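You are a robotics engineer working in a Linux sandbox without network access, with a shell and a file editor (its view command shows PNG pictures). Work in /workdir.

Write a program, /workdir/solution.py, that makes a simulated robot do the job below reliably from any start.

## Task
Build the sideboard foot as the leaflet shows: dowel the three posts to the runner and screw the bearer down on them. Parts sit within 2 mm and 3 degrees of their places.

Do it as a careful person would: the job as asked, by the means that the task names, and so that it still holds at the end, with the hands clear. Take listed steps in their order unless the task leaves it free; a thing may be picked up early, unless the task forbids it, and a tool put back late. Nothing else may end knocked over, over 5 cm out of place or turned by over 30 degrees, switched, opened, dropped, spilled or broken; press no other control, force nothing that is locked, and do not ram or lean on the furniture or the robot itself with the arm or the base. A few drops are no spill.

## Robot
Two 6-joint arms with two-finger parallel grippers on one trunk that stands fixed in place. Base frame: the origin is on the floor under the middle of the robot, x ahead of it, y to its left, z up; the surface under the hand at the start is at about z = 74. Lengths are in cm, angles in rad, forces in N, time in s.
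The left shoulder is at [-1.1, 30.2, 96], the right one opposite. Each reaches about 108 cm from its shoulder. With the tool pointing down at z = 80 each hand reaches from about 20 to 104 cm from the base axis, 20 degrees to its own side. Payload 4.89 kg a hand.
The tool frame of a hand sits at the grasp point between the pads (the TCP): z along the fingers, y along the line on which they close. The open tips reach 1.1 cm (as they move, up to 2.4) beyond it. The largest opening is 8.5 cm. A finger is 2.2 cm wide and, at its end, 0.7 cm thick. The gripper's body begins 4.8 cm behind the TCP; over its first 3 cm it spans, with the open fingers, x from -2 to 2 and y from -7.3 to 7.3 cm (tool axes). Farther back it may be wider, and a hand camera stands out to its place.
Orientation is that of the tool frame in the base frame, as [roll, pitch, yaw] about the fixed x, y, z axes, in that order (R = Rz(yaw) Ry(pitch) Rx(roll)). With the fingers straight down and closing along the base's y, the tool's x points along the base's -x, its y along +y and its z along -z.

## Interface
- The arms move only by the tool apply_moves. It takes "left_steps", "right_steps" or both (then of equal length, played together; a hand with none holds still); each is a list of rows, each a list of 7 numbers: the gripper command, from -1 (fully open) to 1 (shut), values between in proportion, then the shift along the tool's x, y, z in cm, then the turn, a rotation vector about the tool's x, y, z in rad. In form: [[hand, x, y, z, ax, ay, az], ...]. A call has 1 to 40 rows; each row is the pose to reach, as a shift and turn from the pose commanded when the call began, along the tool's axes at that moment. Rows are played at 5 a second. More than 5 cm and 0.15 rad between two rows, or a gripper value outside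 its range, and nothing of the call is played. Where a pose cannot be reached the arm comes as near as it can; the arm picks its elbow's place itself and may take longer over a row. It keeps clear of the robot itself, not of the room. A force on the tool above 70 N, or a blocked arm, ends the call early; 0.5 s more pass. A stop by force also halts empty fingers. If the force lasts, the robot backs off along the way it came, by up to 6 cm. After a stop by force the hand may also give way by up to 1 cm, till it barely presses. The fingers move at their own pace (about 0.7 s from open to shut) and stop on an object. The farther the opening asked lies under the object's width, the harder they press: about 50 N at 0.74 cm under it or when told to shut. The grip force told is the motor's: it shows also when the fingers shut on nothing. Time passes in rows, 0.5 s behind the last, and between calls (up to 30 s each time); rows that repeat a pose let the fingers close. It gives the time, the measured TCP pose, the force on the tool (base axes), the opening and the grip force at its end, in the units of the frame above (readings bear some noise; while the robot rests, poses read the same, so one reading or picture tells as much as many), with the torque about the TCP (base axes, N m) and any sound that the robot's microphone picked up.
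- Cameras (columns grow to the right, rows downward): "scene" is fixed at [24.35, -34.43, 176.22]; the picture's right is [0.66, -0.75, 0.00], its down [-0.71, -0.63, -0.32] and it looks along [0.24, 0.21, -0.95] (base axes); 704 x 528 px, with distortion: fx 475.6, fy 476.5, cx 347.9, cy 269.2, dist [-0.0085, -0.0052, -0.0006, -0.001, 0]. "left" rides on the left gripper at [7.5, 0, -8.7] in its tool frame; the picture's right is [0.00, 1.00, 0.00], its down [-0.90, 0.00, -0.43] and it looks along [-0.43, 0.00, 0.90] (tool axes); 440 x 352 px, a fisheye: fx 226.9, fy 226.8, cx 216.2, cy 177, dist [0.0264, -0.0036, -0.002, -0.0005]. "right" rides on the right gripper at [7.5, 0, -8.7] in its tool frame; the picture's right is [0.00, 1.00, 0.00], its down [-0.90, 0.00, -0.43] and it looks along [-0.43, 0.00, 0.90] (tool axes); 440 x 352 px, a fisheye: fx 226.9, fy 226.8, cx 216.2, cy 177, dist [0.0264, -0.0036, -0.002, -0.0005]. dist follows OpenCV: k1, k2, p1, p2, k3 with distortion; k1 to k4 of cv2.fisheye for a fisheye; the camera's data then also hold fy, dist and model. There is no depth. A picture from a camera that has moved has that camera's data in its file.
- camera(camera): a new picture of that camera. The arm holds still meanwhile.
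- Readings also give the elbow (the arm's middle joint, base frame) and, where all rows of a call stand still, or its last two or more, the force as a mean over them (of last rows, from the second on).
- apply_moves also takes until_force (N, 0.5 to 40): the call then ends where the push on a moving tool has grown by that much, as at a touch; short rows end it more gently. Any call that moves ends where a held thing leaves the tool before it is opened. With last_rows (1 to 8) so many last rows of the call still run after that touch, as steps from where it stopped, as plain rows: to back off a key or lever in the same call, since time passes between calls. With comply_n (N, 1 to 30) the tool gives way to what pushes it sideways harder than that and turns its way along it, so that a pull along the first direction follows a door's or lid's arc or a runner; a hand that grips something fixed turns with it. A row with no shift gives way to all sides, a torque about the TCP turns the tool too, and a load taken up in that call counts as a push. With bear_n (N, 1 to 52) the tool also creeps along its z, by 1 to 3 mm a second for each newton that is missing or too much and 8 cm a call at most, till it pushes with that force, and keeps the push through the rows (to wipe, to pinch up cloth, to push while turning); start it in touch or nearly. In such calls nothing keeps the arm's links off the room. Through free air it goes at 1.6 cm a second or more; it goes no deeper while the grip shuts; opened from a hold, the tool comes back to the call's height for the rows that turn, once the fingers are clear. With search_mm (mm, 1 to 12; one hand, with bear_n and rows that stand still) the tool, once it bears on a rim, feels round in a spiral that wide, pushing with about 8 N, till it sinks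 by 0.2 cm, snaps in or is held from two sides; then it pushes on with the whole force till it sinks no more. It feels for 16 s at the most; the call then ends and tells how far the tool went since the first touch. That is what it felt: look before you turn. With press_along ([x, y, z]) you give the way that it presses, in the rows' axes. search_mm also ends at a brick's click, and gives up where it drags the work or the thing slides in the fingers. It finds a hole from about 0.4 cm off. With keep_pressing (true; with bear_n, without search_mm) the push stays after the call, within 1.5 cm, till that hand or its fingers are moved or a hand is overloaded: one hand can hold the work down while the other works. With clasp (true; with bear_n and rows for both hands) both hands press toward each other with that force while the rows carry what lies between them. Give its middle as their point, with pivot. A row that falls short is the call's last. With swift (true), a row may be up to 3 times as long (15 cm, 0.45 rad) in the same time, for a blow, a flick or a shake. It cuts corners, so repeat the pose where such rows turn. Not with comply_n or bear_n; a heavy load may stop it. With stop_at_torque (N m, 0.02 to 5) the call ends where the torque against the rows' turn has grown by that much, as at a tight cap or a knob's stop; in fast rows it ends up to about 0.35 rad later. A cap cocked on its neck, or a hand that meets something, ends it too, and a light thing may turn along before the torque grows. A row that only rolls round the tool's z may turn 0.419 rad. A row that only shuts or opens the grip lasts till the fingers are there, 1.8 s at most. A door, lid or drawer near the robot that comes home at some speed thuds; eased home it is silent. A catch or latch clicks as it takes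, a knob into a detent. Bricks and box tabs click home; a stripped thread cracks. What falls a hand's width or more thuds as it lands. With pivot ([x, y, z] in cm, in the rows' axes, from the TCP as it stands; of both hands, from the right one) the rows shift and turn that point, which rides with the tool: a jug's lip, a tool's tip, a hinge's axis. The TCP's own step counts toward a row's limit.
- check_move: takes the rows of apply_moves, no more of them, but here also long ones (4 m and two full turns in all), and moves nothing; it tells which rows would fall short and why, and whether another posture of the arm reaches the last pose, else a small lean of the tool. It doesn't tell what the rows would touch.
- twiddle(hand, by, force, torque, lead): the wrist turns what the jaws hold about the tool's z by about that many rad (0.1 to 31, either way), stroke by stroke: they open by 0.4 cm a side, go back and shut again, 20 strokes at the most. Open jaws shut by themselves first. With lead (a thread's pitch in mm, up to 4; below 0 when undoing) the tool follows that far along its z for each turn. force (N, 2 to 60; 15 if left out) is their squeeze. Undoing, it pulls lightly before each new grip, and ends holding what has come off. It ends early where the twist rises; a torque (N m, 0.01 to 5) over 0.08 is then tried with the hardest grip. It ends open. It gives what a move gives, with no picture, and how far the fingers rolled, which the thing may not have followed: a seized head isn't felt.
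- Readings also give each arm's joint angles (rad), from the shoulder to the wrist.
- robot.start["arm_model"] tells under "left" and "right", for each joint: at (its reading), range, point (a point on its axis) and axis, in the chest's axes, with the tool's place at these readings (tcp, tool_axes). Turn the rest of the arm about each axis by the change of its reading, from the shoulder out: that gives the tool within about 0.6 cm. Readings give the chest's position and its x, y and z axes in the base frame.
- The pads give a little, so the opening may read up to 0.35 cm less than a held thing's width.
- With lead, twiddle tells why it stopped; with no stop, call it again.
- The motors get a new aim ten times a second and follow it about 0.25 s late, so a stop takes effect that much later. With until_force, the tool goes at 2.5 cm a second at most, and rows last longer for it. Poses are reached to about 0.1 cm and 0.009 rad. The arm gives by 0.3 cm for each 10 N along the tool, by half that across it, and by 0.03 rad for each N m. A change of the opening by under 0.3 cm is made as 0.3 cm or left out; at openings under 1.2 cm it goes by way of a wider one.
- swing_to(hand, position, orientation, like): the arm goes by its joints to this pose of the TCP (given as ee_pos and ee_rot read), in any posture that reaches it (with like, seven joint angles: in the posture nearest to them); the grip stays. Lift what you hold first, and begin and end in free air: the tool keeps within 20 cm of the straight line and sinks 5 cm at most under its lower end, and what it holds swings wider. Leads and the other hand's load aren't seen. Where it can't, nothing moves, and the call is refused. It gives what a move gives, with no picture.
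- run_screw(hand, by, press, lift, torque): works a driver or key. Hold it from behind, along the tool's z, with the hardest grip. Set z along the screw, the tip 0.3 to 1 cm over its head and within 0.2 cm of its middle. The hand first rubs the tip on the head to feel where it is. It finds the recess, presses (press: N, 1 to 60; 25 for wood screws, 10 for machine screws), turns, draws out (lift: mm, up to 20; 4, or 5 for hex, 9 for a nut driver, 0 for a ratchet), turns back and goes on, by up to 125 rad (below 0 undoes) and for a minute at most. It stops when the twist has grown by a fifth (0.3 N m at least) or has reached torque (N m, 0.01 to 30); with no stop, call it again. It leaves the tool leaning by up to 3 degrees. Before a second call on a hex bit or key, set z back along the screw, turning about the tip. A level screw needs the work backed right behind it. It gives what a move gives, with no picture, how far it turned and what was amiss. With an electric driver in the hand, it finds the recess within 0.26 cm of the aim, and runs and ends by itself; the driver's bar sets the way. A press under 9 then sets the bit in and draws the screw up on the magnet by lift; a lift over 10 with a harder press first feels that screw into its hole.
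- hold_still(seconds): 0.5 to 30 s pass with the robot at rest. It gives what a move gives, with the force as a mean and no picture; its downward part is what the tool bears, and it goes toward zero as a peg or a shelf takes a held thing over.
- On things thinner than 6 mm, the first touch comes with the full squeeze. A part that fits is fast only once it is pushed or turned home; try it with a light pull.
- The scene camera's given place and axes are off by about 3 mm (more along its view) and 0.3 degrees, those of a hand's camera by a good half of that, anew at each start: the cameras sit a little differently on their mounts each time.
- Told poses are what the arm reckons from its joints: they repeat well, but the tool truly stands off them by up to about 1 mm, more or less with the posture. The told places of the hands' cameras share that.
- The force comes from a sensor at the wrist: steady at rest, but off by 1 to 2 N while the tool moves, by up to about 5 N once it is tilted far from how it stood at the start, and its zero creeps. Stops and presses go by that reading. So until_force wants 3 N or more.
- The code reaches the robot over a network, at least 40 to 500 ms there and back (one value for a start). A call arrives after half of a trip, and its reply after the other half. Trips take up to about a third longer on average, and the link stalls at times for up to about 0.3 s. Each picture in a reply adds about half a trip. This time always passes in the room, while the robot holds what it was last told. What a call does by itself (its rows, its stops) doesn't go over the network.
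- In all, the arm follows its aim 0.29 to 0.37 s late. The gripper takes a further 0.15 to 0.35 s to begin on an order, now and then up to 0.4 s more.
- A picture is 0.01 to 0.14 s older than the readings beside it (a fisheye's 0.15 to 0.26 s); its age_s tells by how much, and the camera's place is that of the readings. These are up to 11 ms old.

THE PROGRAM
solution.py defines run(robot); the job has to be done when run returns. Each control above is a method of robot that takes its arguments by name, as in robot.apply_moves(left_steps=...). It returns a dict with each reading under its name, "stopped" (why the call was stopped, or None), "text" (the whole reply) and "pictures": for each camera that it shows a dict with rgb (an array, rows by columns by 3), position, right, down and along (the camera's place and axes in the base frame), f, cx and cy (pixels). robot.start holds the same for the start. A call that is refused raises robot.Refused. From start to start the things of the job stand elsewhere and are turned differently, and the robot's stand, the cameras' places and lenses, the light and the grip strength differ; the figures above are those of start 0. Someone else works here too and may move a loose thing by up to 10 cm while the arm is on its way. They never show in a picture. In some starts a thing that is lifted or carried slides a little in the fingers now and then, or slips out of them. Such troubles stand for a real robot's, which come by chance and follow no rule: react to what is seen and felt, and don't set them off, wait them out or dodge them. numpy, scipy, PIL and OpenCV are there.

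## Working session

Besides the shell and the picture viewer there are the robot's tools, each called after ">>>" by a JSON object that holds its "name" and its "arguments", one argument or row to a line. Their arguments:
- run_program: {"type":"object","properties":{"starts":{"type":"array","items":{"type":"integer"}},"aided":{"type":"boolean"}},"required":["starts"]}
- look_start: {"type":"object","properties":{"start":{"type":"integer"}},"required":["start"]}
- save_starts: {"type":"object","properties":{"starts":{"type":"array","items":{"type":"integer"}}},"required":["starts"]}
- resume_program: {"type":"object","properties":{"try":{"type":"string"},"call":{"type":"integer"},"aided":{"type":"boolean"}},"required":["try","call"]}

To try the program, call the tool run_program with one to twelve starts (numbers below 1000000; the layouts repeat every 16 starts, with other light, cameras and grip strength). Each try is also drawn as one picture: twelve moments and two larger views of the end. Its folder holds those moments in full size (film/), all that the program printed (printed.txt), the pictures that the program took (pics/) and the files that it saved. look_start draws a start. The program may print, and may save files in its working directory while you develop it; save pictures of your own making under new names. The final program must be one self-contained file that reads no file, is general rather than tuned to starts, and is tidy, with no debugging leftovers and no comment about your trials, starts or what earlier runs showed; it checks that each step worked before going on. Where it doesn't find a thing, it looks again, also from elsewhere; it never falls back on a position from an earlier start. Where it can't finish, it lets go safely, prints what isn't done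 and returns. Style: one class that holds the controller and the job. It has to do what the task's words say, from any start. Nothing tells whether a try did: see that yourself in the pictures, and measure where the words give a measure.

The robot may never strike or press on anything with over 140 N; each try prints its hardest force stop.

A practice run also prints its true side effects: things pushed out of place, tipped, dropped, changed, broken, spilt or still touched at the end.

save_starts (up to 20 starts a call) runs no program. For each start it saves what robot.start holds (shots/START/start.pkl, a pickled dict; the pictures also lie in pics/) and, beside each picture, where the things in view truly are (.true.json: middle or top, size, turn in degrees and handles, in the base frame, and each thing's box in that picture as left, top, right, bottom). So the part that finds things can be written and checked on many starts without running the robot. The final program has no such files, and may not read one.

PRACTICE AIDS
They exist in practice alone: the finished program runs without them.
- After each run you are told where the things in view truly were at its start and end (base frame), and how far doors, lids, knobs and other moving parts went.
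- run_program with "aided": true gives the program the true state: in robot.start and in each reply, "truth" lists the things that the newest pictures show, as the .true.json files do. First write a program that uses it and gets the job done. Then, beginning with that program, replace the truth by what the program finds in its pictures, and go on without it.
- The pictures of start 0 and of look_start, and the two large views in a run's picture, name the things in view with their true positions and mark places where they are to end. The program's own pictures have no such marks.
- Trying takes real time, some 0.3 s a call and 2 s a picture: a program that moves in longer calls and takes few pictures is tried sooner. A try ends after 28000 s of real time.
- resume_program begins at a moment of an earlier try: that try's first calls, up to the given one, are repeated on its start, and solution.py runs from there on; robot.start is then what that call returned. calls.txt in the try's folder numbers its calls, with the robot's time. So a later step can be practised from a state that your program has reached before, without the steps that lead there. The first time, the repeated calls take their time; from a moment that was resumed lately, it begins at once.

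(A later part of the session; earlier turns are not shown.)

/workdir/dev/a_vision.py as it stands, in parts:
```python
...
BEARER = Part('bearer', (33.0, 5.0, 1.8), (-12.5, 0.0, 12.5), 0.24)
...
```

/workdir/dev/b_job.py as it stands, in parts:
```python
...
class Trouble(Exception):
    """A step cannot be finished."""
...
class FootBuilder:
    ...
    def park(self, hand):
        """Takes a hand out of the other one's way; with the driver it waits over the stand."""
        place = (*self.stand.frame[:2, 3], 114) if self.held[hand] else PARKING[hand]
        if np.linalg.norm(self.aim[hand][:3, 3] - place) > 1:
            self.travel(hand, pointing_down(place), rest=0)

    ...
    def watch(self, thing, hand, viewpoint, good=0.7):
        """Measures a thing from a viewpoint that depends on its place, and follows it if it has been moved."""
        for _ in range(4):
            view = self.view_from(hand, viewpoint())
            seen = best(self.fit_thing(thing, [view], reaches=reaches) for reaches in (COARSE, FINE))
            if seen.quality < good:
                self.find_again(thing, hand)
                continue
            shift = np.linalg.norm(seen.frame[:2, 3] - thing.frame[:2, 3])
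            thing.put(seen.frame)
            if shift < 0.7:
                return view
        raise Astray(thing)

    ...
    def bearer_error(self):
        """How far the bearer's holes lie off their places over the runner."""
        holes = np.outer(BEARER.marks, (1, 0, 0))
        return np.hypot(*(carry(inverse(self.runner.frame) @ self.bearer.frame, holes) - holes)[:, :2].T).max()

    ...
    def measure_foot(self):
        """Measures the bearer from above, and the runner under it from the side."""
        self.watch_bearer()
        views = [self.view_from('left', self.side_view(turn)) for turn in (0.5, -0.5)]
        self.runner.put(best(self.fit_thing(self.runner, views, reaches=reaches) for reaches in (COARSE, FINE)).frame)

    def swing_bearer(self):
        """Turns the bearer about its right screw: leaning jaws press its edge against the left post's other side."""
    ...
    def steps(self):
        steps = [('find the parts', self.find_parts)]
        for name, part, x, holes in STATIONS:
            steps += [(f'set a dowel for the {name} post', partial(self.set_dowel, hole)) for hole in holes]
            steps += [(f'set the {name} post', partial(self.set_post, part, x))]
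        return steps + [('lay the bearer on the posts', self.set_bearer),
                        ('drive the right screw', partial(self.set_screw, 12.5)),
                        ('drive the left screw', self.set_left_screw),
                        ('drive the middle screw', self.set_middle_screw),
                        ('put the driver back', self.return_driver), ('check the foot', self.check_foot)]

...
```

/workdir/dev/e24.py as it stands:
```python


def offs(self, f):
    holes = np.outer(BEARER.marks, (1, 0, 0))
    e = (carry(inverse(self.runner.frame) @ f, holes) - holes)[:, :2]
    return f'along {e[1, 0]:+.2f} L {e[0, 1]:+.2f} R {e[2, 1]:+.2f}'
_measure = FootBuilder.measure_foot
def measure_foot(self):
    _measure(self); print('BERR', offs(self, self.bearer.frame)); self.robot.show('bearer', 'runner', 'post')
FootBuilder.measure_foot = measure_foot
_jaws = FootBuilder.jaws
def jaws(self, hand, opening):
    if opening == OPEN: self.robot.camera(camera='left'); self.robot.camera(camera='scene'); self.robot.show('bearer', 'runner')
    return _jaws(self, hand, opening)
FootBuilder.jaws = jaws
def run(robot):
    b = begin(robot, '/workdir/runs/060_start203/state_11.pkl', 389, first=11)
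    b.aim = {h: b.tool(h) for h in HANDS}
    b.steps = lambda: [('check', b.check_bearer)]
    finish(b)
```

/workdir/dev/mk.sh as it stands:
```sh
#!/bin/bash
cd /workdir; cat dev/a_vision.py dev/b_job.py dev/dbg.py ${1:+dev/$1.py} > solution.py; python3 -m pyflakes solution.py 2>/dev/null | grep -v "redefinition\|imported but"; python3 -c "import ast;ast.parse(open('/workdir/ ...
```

View /workdir/dev/swing_a.png

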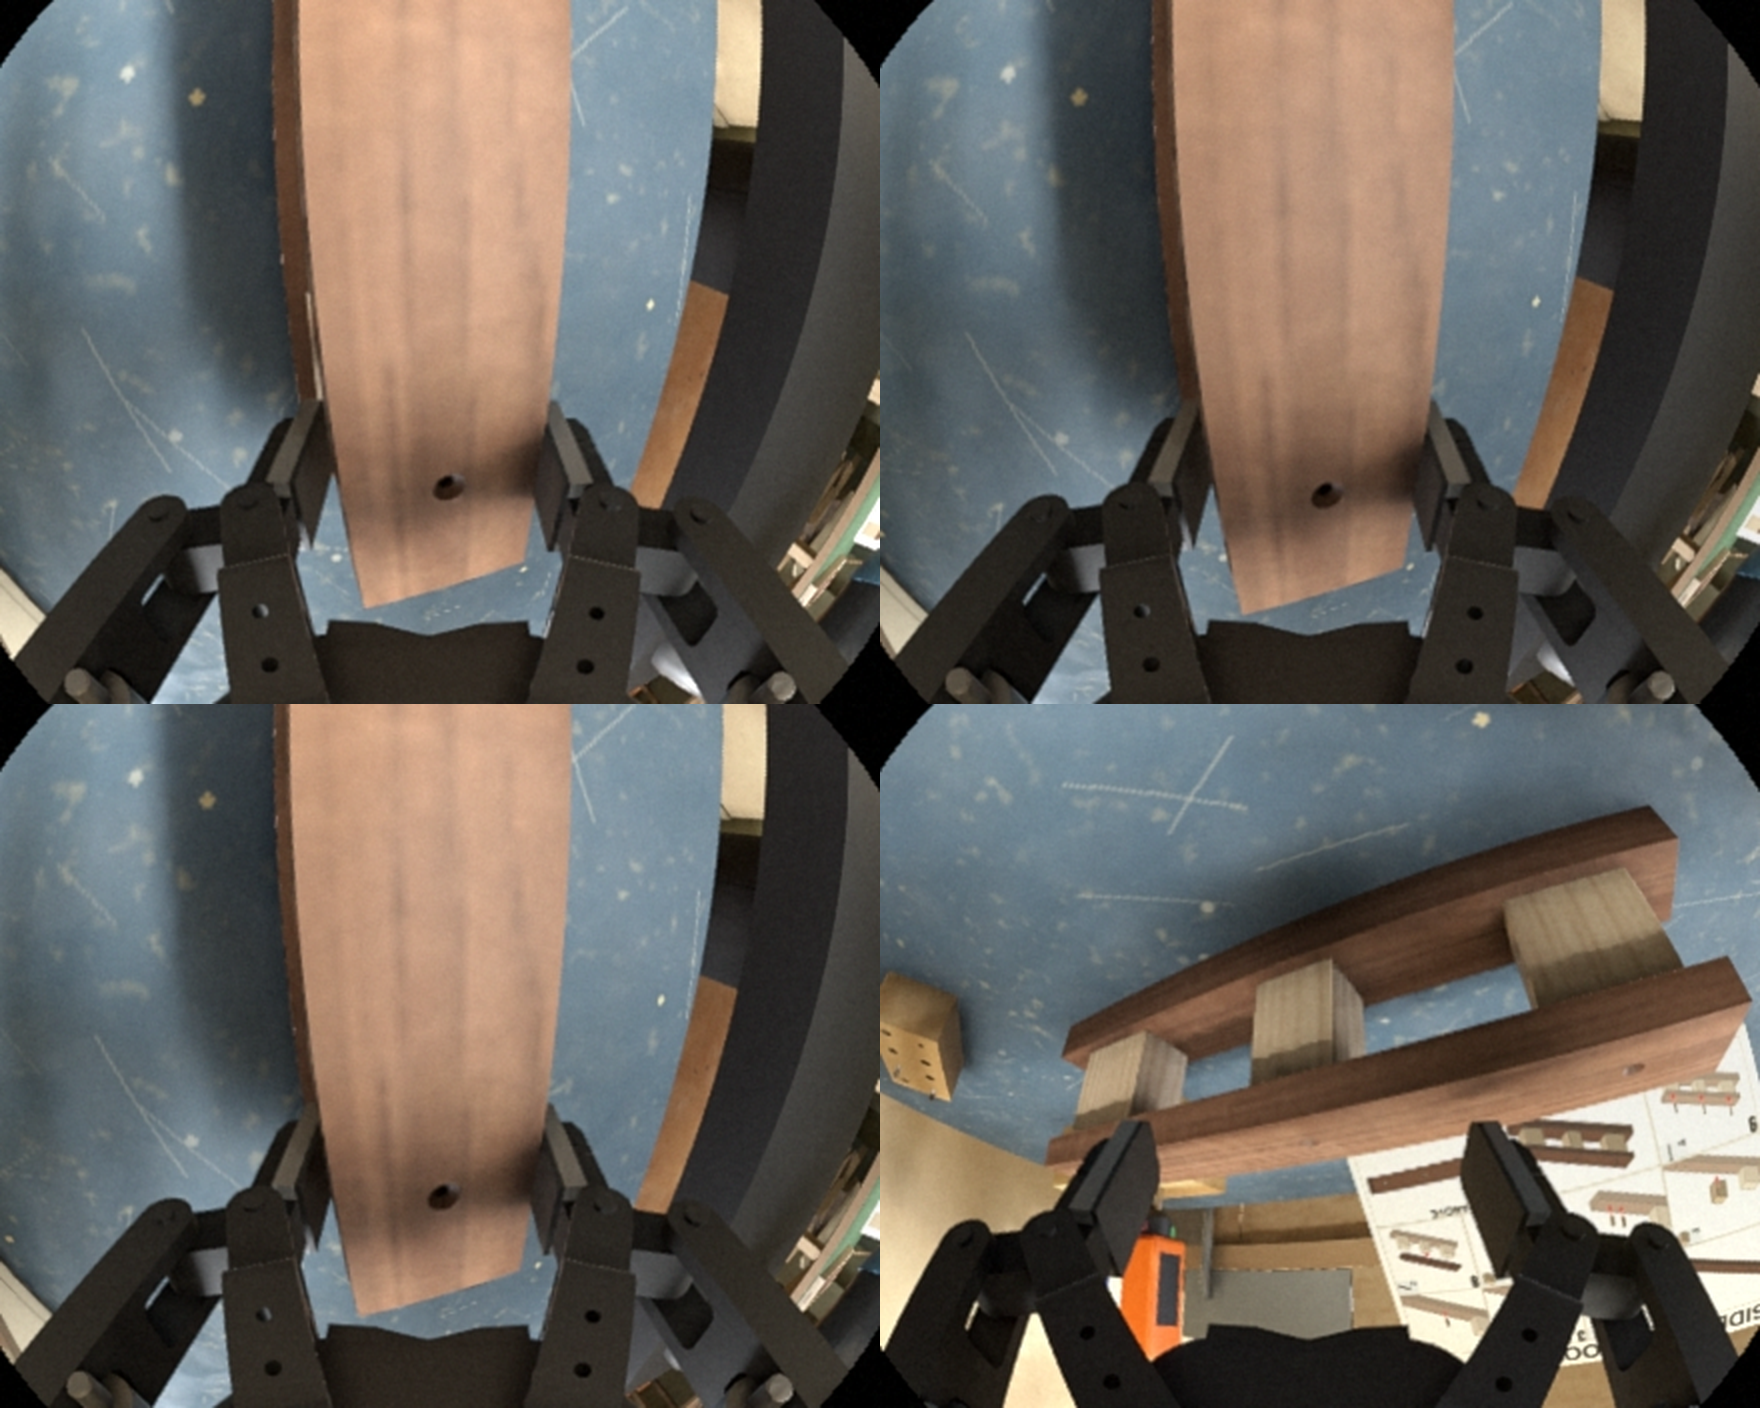

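```bash
cd /workdir; diff dev/b_job_060.py dev/b_job.py; sed -n 1,200p dev/dbg.py | grep -n 'def begin' -A45
```

```text
735,736d734
<         self.move('left', raised(self.tool('left'), 0.05))   # aimed at where it is, the arm stays put
<         self.let_go('left', 7.5).frame = self.runner.spot(0, 0, BEARER_TOP - 0.9)
737a736
>         self.let_go('left', 7.5).frame = self.runner.spot(0, 0, BEARER_TOP - 0.9)
771a771,790
>     def measure_foot(self):
>         """Measures the bearer from above, and the runner under it from the side."""
>         self.watch_bearer()
>         views = [self.view_from('left', self.side_view(turn)) for turn in (0.5, -0.5)]
>         self.runner.put(best(self.fit_thing(self.runner, views, reaches=reaches) for reaches in (COARSE, FINE)).frame)
> 
>     def swing_bearer(self):
>         """Turns the bearer about its right screw: leaning jaws press its edge against the left post's other side."""
>         off = carry(inverse(self.runner.frame) @ self.bearer.frame, (-12.5, 0, 0))[1]
>         lean = np.copysign(np.arctan2(BEARER.size[2], BEARER.size[1]), off)
>         grip = self.runner.spot(-12.5, 0, BEARER_TOP - 0.9) @ pose(turn=(np.pi + lean, 0, 0))
>         astride = pose(self.runner.frame[:3, 1] * off / 2) @ grip
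>         self.opening['left'] = OPEN
>         self.travel('left', astride @ pose((0, 0, -6)))
>         if not self.move('left', astride, stride=0.5, until_force=6):
>             self.opening['left'] = np.hypot(*BEARER.size[1:])
>             self.move('left', grip, rest=5)
>             self.jaws('left', OPEN)
>         self.move('left', self.aim['left'] @ pose((0, 0, -7)), stride=2)
> 
773c792
<         """Lays the loose bearer anew if a screw that missed its hole has shifted it."""
---
>         """Brings the bearer into line again if the driving of the first screw has shifted it."""
776,779c795,796
<         self.watch_bearer()
<         views = [self.view_from('left', self.side_view(turn)) for turn in (0.5, -0.5)]
<         self.runner.put(self.fit_thing(self.runner, views, reaches=FINE).frame)
<         if self.bearer_error() > IN_LINE:
---
>         self.measure_foot()
>         if not self.screwed and self.bearer_error() > IN_LINE:
781,782c798,804
<         self.runner.riders.append(self.bearer)
<         self.park('left')
---
>         for _ in range(5):
>             if self.bearer_error() < 0.2:
>                 self.runner.riders.append(self.bearer)
>                 return self.park('left')
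>             self.swing_bearer()
>             self.measure_foot()
>         raise Trouble('the bearer cannot be turned into line')
115:def begin(robot, path=None, n=0, first=0):
116-    global SPY
117-    SPY = Spy(robot); b = SPY.b = FootBuilder(SPY)
118-    if path: load(b, path, n)
119-    steps = b.steps()
120-    def wrap_step(i, name, f):
121-        def step():
122-            save(b, i if not os.path.exists(f'state_{i}.pkl') else f'{i}_{b.robot.n}'); print('STEP', i, name); return f()
123-        return name, step
124-    b.steps = lambda: [wrap_step(i, *s) for i, s in enumerate(steps)][first:]
125-    return b
126-def finish(b):
127-    try: b.build()
128-    except Exception: print('CRASH', traceback.format_exc())
129-    for h in HANDS: b.robot.camera(camera=h)
130-    b.robot.camera(camera='scene')
131-def run(robot): finish(begin(robot))
132-def which(robot, cases):
133-    if len(cases) == 1: return cases[0]
134-    for case in cases:
135-        for l in open(f'/workdir/runs/{case[0]}/log.txt'):
136-            m = re.match(rf'#{case[2]} t(\d+) (\w) \S* ?\[(.*?)\]', l)
137-            if m and abs(int(m[1]) - robot.start['t']) < 1.6 and np.allclose(np.array(m[3].split(), float), robot.start[{'l': 'left', 'r': 'right'}[m[2]] + '_ee_pos'], atol=0.1): return case
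138-    raise Exception('no case')
```

```bash
cd /workdir; python3 - <<'E'
p='dev/b_job.py'; s=open(p).read()
s=s.replace("""            self.opening['left'] = np.hypot(*BEARER.size[1:])
""","""            self.opening['left'] = np.hypot(*BEARER.size[1:]) - 0.6
""")
s=s.replace("""        for _ in range(5):
            if self.bearer_error() < 0.2:
                self.runner.riders.append(self.bearer)
                return self.park('left')
            self.swing_bearer()
            self.measure_foot()
        raise Trouble('the bearer cannot be turned into line')
""","""        for _ in range(4):
            if self.bearer_error() > 0.2:
                self.swing_bearer()
                self.measure_foot()
        if self.bearer_error() > 0.4:
            raise Trouble('the bearer cannot be turned into line')
        self.runner.riders.append(self.bearer)
        self.park('left')
""")
s=s.replace("""                        ('drive the left screw', self.set_left_screw),
""","""                        ('check the bearer', self.check_bearer),
                        ('drive the left screw', self.set_left_screw),
""")
open(p,'w').write(s)
p='dev/e24.py'; s=open(p).read()
s=s.replace("    b.steps = lambda: [('check', b.check_bearer)]\n","")
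open(p,'w').write(s)
E
bash dev/mk.sh e24
```

```text
(no output)
```

>>> {"name": "resume_program", "arguments": {
  "try": "060_start203",
  "call": 389,
  "aided": true
}}

```text
start 203: the program ran to its end; ended at 1061 s after 106 calls; force stops 0; side effects: none; picture: runs/062_start203/film.png
truly, at the start (base frame, cm): foot runner middle [43.6, -7.1, 75.3], turned -89.0 degrees; wide post middle [28.9, 25.5, 77.0], turned -156.0 degrees; narrow post middle [47.4, 24.4, 77.0], turned 137.0 degrees; wide post middle [54.8, 14.4, 77.0], turned 164.0 degrees; foot bearer middle [27.5, -6.0, 74.9], turned -90.0 degrees; wooden dowel middle [30.9, -33.4, 77.8], turned -63.0 degrees; wooden dowel middle [32.3, -36.1, 77.8], turned -63.0 degrees; wood screw middle [33.7, -38.8, 76.6], turned -63.0 degrees; wooden dowel middle [34.9, -41.5, 77.8], turned -63.0 degrees; wood screw middle [33.7, -32.1, 76.6], turned -63.0 degrees; wooden dowel middle [34.9, -34.8, 77.8], turned -63.0 degrees; wooden dowel middle [36.3, -37.4, 77.8], turned -63.0 degrees; wood screw middle [37.7, -40.1, 76.6], turned -63.0 degrees; cross screwdriver middle [57.7, -38.6, 84.1], turned -90.0 degrees; electric cross screwdriver middle [57.6, -30.2, 89.9], turned -90.0 degrees; way bar (green end pushed in: it drives in; red: o middle [57.1, -30.2, 84.8], slid to 0.5 (shut -0.5, open 0.5)
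truly, at the end (base frame, cm): foot runner middle [43.2, -7.0, 75.3], turned -87.0 degrees; wide post middle [43.9, -19.5, 79.6], turned -64.0 degrees; narrow post middle [43.2, -7.0, 79.6], turned -170.0 degrees; wide post middle [42.5, 5.4, 79.6], turned -110.0 degrees; foot bearer middle [43.2, -7.0, 83.5], turned -87.0 degrees; striped model door middle [47.2, 47.5, 79.5], turned -90.0 degrees; wide back panel middle [50.7, 47.5, 79.5], turned -90.0 degrees; striped model door middle [43.7, 47.5, 79.5], turned -90.0 degrees; cross screwdriver middle [57.6, -38.6, 84.1], turned -90.0 degrees; narrow back panel middle [54.2, 47.5, 79.5], turned -90.0 degrees; narrow back panel middle [57.7, 47.5, 79.5], turned -90.0 degrees; electric cross screwdriver middle [57.7, -30.0, 89.9], turned -90.0 degrees; wide back panel middle [61.2, 47.5, 79.5], turned -90.0 degrees; panel holder middle [52.5, 47.5, 75.5], turned -90.0 degrees; way bar (green end pushed in: it drives in; red: o middle [57.2, -30.1, 84.8], slid to 0.5 (shut -0.5, open 0.5); model drawer middle [50.0, 59.8, 75.9], turned -90.0 degrees
truly, parts that move: way bar (green end pushed in: it drives in; red: o slides from -5 (shut) to 5 (open) mm: 5 at the start, 5 to 5 on the way, 5 at the end; electric cross screwdriver shaft turns from 0 (shut) to 360 (open) degrees: -5866.7 at the start, -15744.6 to -5866.7 on the way, -15744.6 at the end
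```

```bash
cd /workdir; grep -n 'BERR\|swing_bearer<check\|STEP\|built\|Stopped\|run_driver' runs/062_start203/log.txt | cut -c1-230; cat runs/062_start203/printed.txt | tail -3
```

```text
2:STEP 11 check the bearer
14:BERR along -0.01 L -1.43 R -0.04
20:#397 t770 l travel<swing_bearer<check_bearer<persist [43.76  5.54 89.18] F [ 0.3 -1.  -0.1] w 8.53 g 0 
21:#398 t773 l swing_bearer<check_bearer<persist<persist [41.68  5.43 83.5 ] F [ 0.9 -0.5  0.2] w 8.53 g 0 
22:#399 t776 l swing_bearer<check_bearer<persist<persist [42.56  5.49 83.79] F [0.  2.4 8.2] w 5.24 g 29 
23:#400 pic l jaws<swing_bearer<check_bearer<persist<persist 
24:#401 pic s jaws<swing_bearer<check_bearer<persist<persist 
27:#402 t779 l jaws<jaws<swing_bearer<check_bearer<persist [42.56  5.49 83.8 ] F [ 0.  -0.6 -0.7] w 8.53 g 0 
28:#403 t780 l swing_bearer<check_bearer<persist<persist [44.8   5.59 90.12] F [ 0.1 -0.9 -0.8] w 8.53 g 0 
43:BERR along -0.05 L -0.10 R +0.01
51:STEP 12 drive the left screw
74:#430 t857 r run_driver<take_screw<set_screw<set_left_scr [ 33.26 -38.72  99.62] rot [ 180.04    2.12 -179.92] F [-0.4 -0.4 -1.4] w 4.2 g 49 
88:#440 t900 r run_driver<drive_screw<set_screw<set_left_sc [ 42.26   5.36 103.26] rot [ 179.75    2.58 -178.6 ] F [ 0.3 -0.3 -3.7] w 4.2 g 49 the twist has grown
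97:STEP 13 drive the middle screw
105:#450 t954 r run_driver<take_screw<set_middle_screw<persi [ 37.21 -40.09  99.75] rot [178.72   2.12 113.8 ] F [-0.5 -0.6 -2.3] w 4.2 g 49 
128:#468 t1015 r run_driver<drive_screw<set_middle_screw<pers [ 42.83  -6.97 103.75] rot [-179.81    3.84 -178.49] F [ 0.2 -1.1 -2.9] w 4.2 g 49 the twist has grown
140:STEP 14 put the driver back
152:STEP 15 check the foot
173:The foot is built.
```

View /workdir/runs/062_start203/film.png

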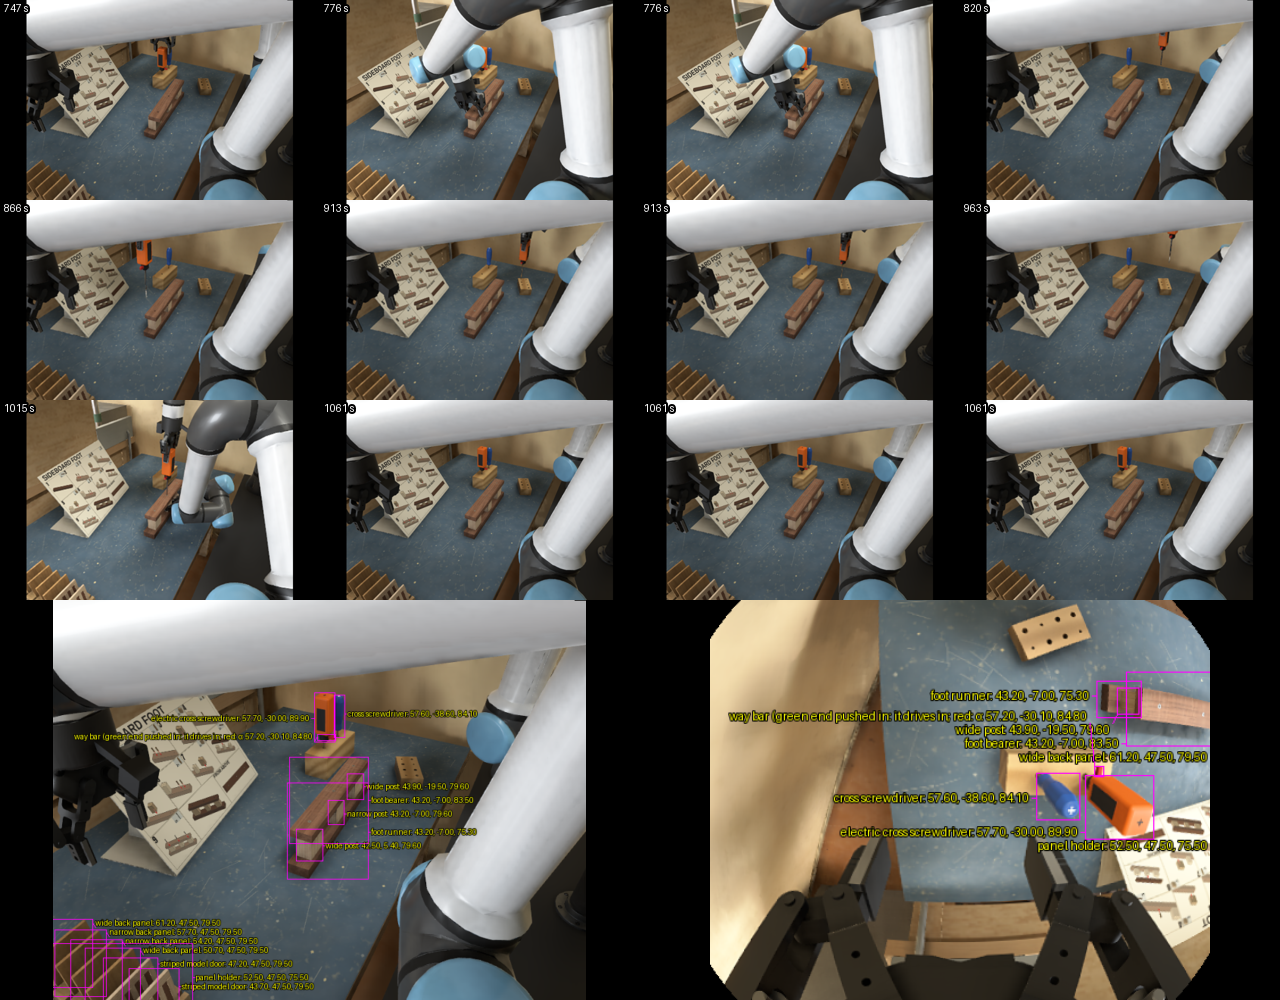

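```bash
cd /workdir; cp dev/b_job.py dev/b_job_063.py; cat dev/a_vision.py dev/b_job.py > solution.py; cp solution.py dev/final_063.py; grep -n '.\{121,\}' solution.py; python3 -m pyflakes solution.py; python3 -c "import solution"; grep -n 'open(\|pickle\|truth\|np.load\|imread\|save' solution.py; grep -n '#' solution.py | grep -v -- '-----' ; wc solution.py
```

```text
20:AREA = (16.0, 84.0, -66.0, 46.0)                 # the searched part of the bench: x from, to, y from, to
32:DRIVER_SEAT = 4.2                                # from the middle of the block to each tool's hole
33:COUNTERSINK = 0.1                                # how deep under the bearer's top its holes show
35:ON_BENCH = (3.0, 3.0, 0, 0, 0, 0.5)              # a fit's slack for a thing that rests flat
36:TUMBLED = (1.0, 1.0, 1.0, 0.4, 0.4, 0.4)         # and for one that may lie any way
37:COARSE, FINE = (10, 6, 4, 2.5, 2), (3, 2.5, 2)   # how many pixels off a fit looks for edges, round by round
80:MOUNT = pose((7.5, 0, -8.7), (0, -0.4455, 0)) @ pose(turn=(0, 0, np.pi / 2))   # a hand's camera in the tool frame
583:MEETING = pose((37, 6, 90)) @ FLIP @ pose(turn=(np.pi / 4, 0, 0))   # the left hand's pose for handing over
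591:SCREW_HANG = 4.1                         # how far a screw hangs down from the bit
594:BIT = pose((0, 0, -16.62))               # the tip of the bit in the driver's frame
595:PANEL, TILT_PER_CM = 6.36, 0.048         # the driver's dark panel: its length, and the tilt that seems to add 1 cm
596:NUDGES = (0.0, 0.25, -0.25, 0.5, -0.5)   # offsets of the bit for one attempt after another
597:IN_LINE = 0.07                           # how near to the pilot holes the bearer's holes are to lie
598:HOME = 0.24                              # how near to its height a pressed part has to come
599:SAG = 3.0                                # how far a load may slide down in the fingers
600:TIPPING = 0.96                           # the hand's lean as it grips a post to tip it
601:SIDE_PITCHES = np.radians([38, 44, 50])  # the hand's slopes for reaching under the bearer
 1768 10150 89025 solution.py
python3.13: No module named pyflakes
```

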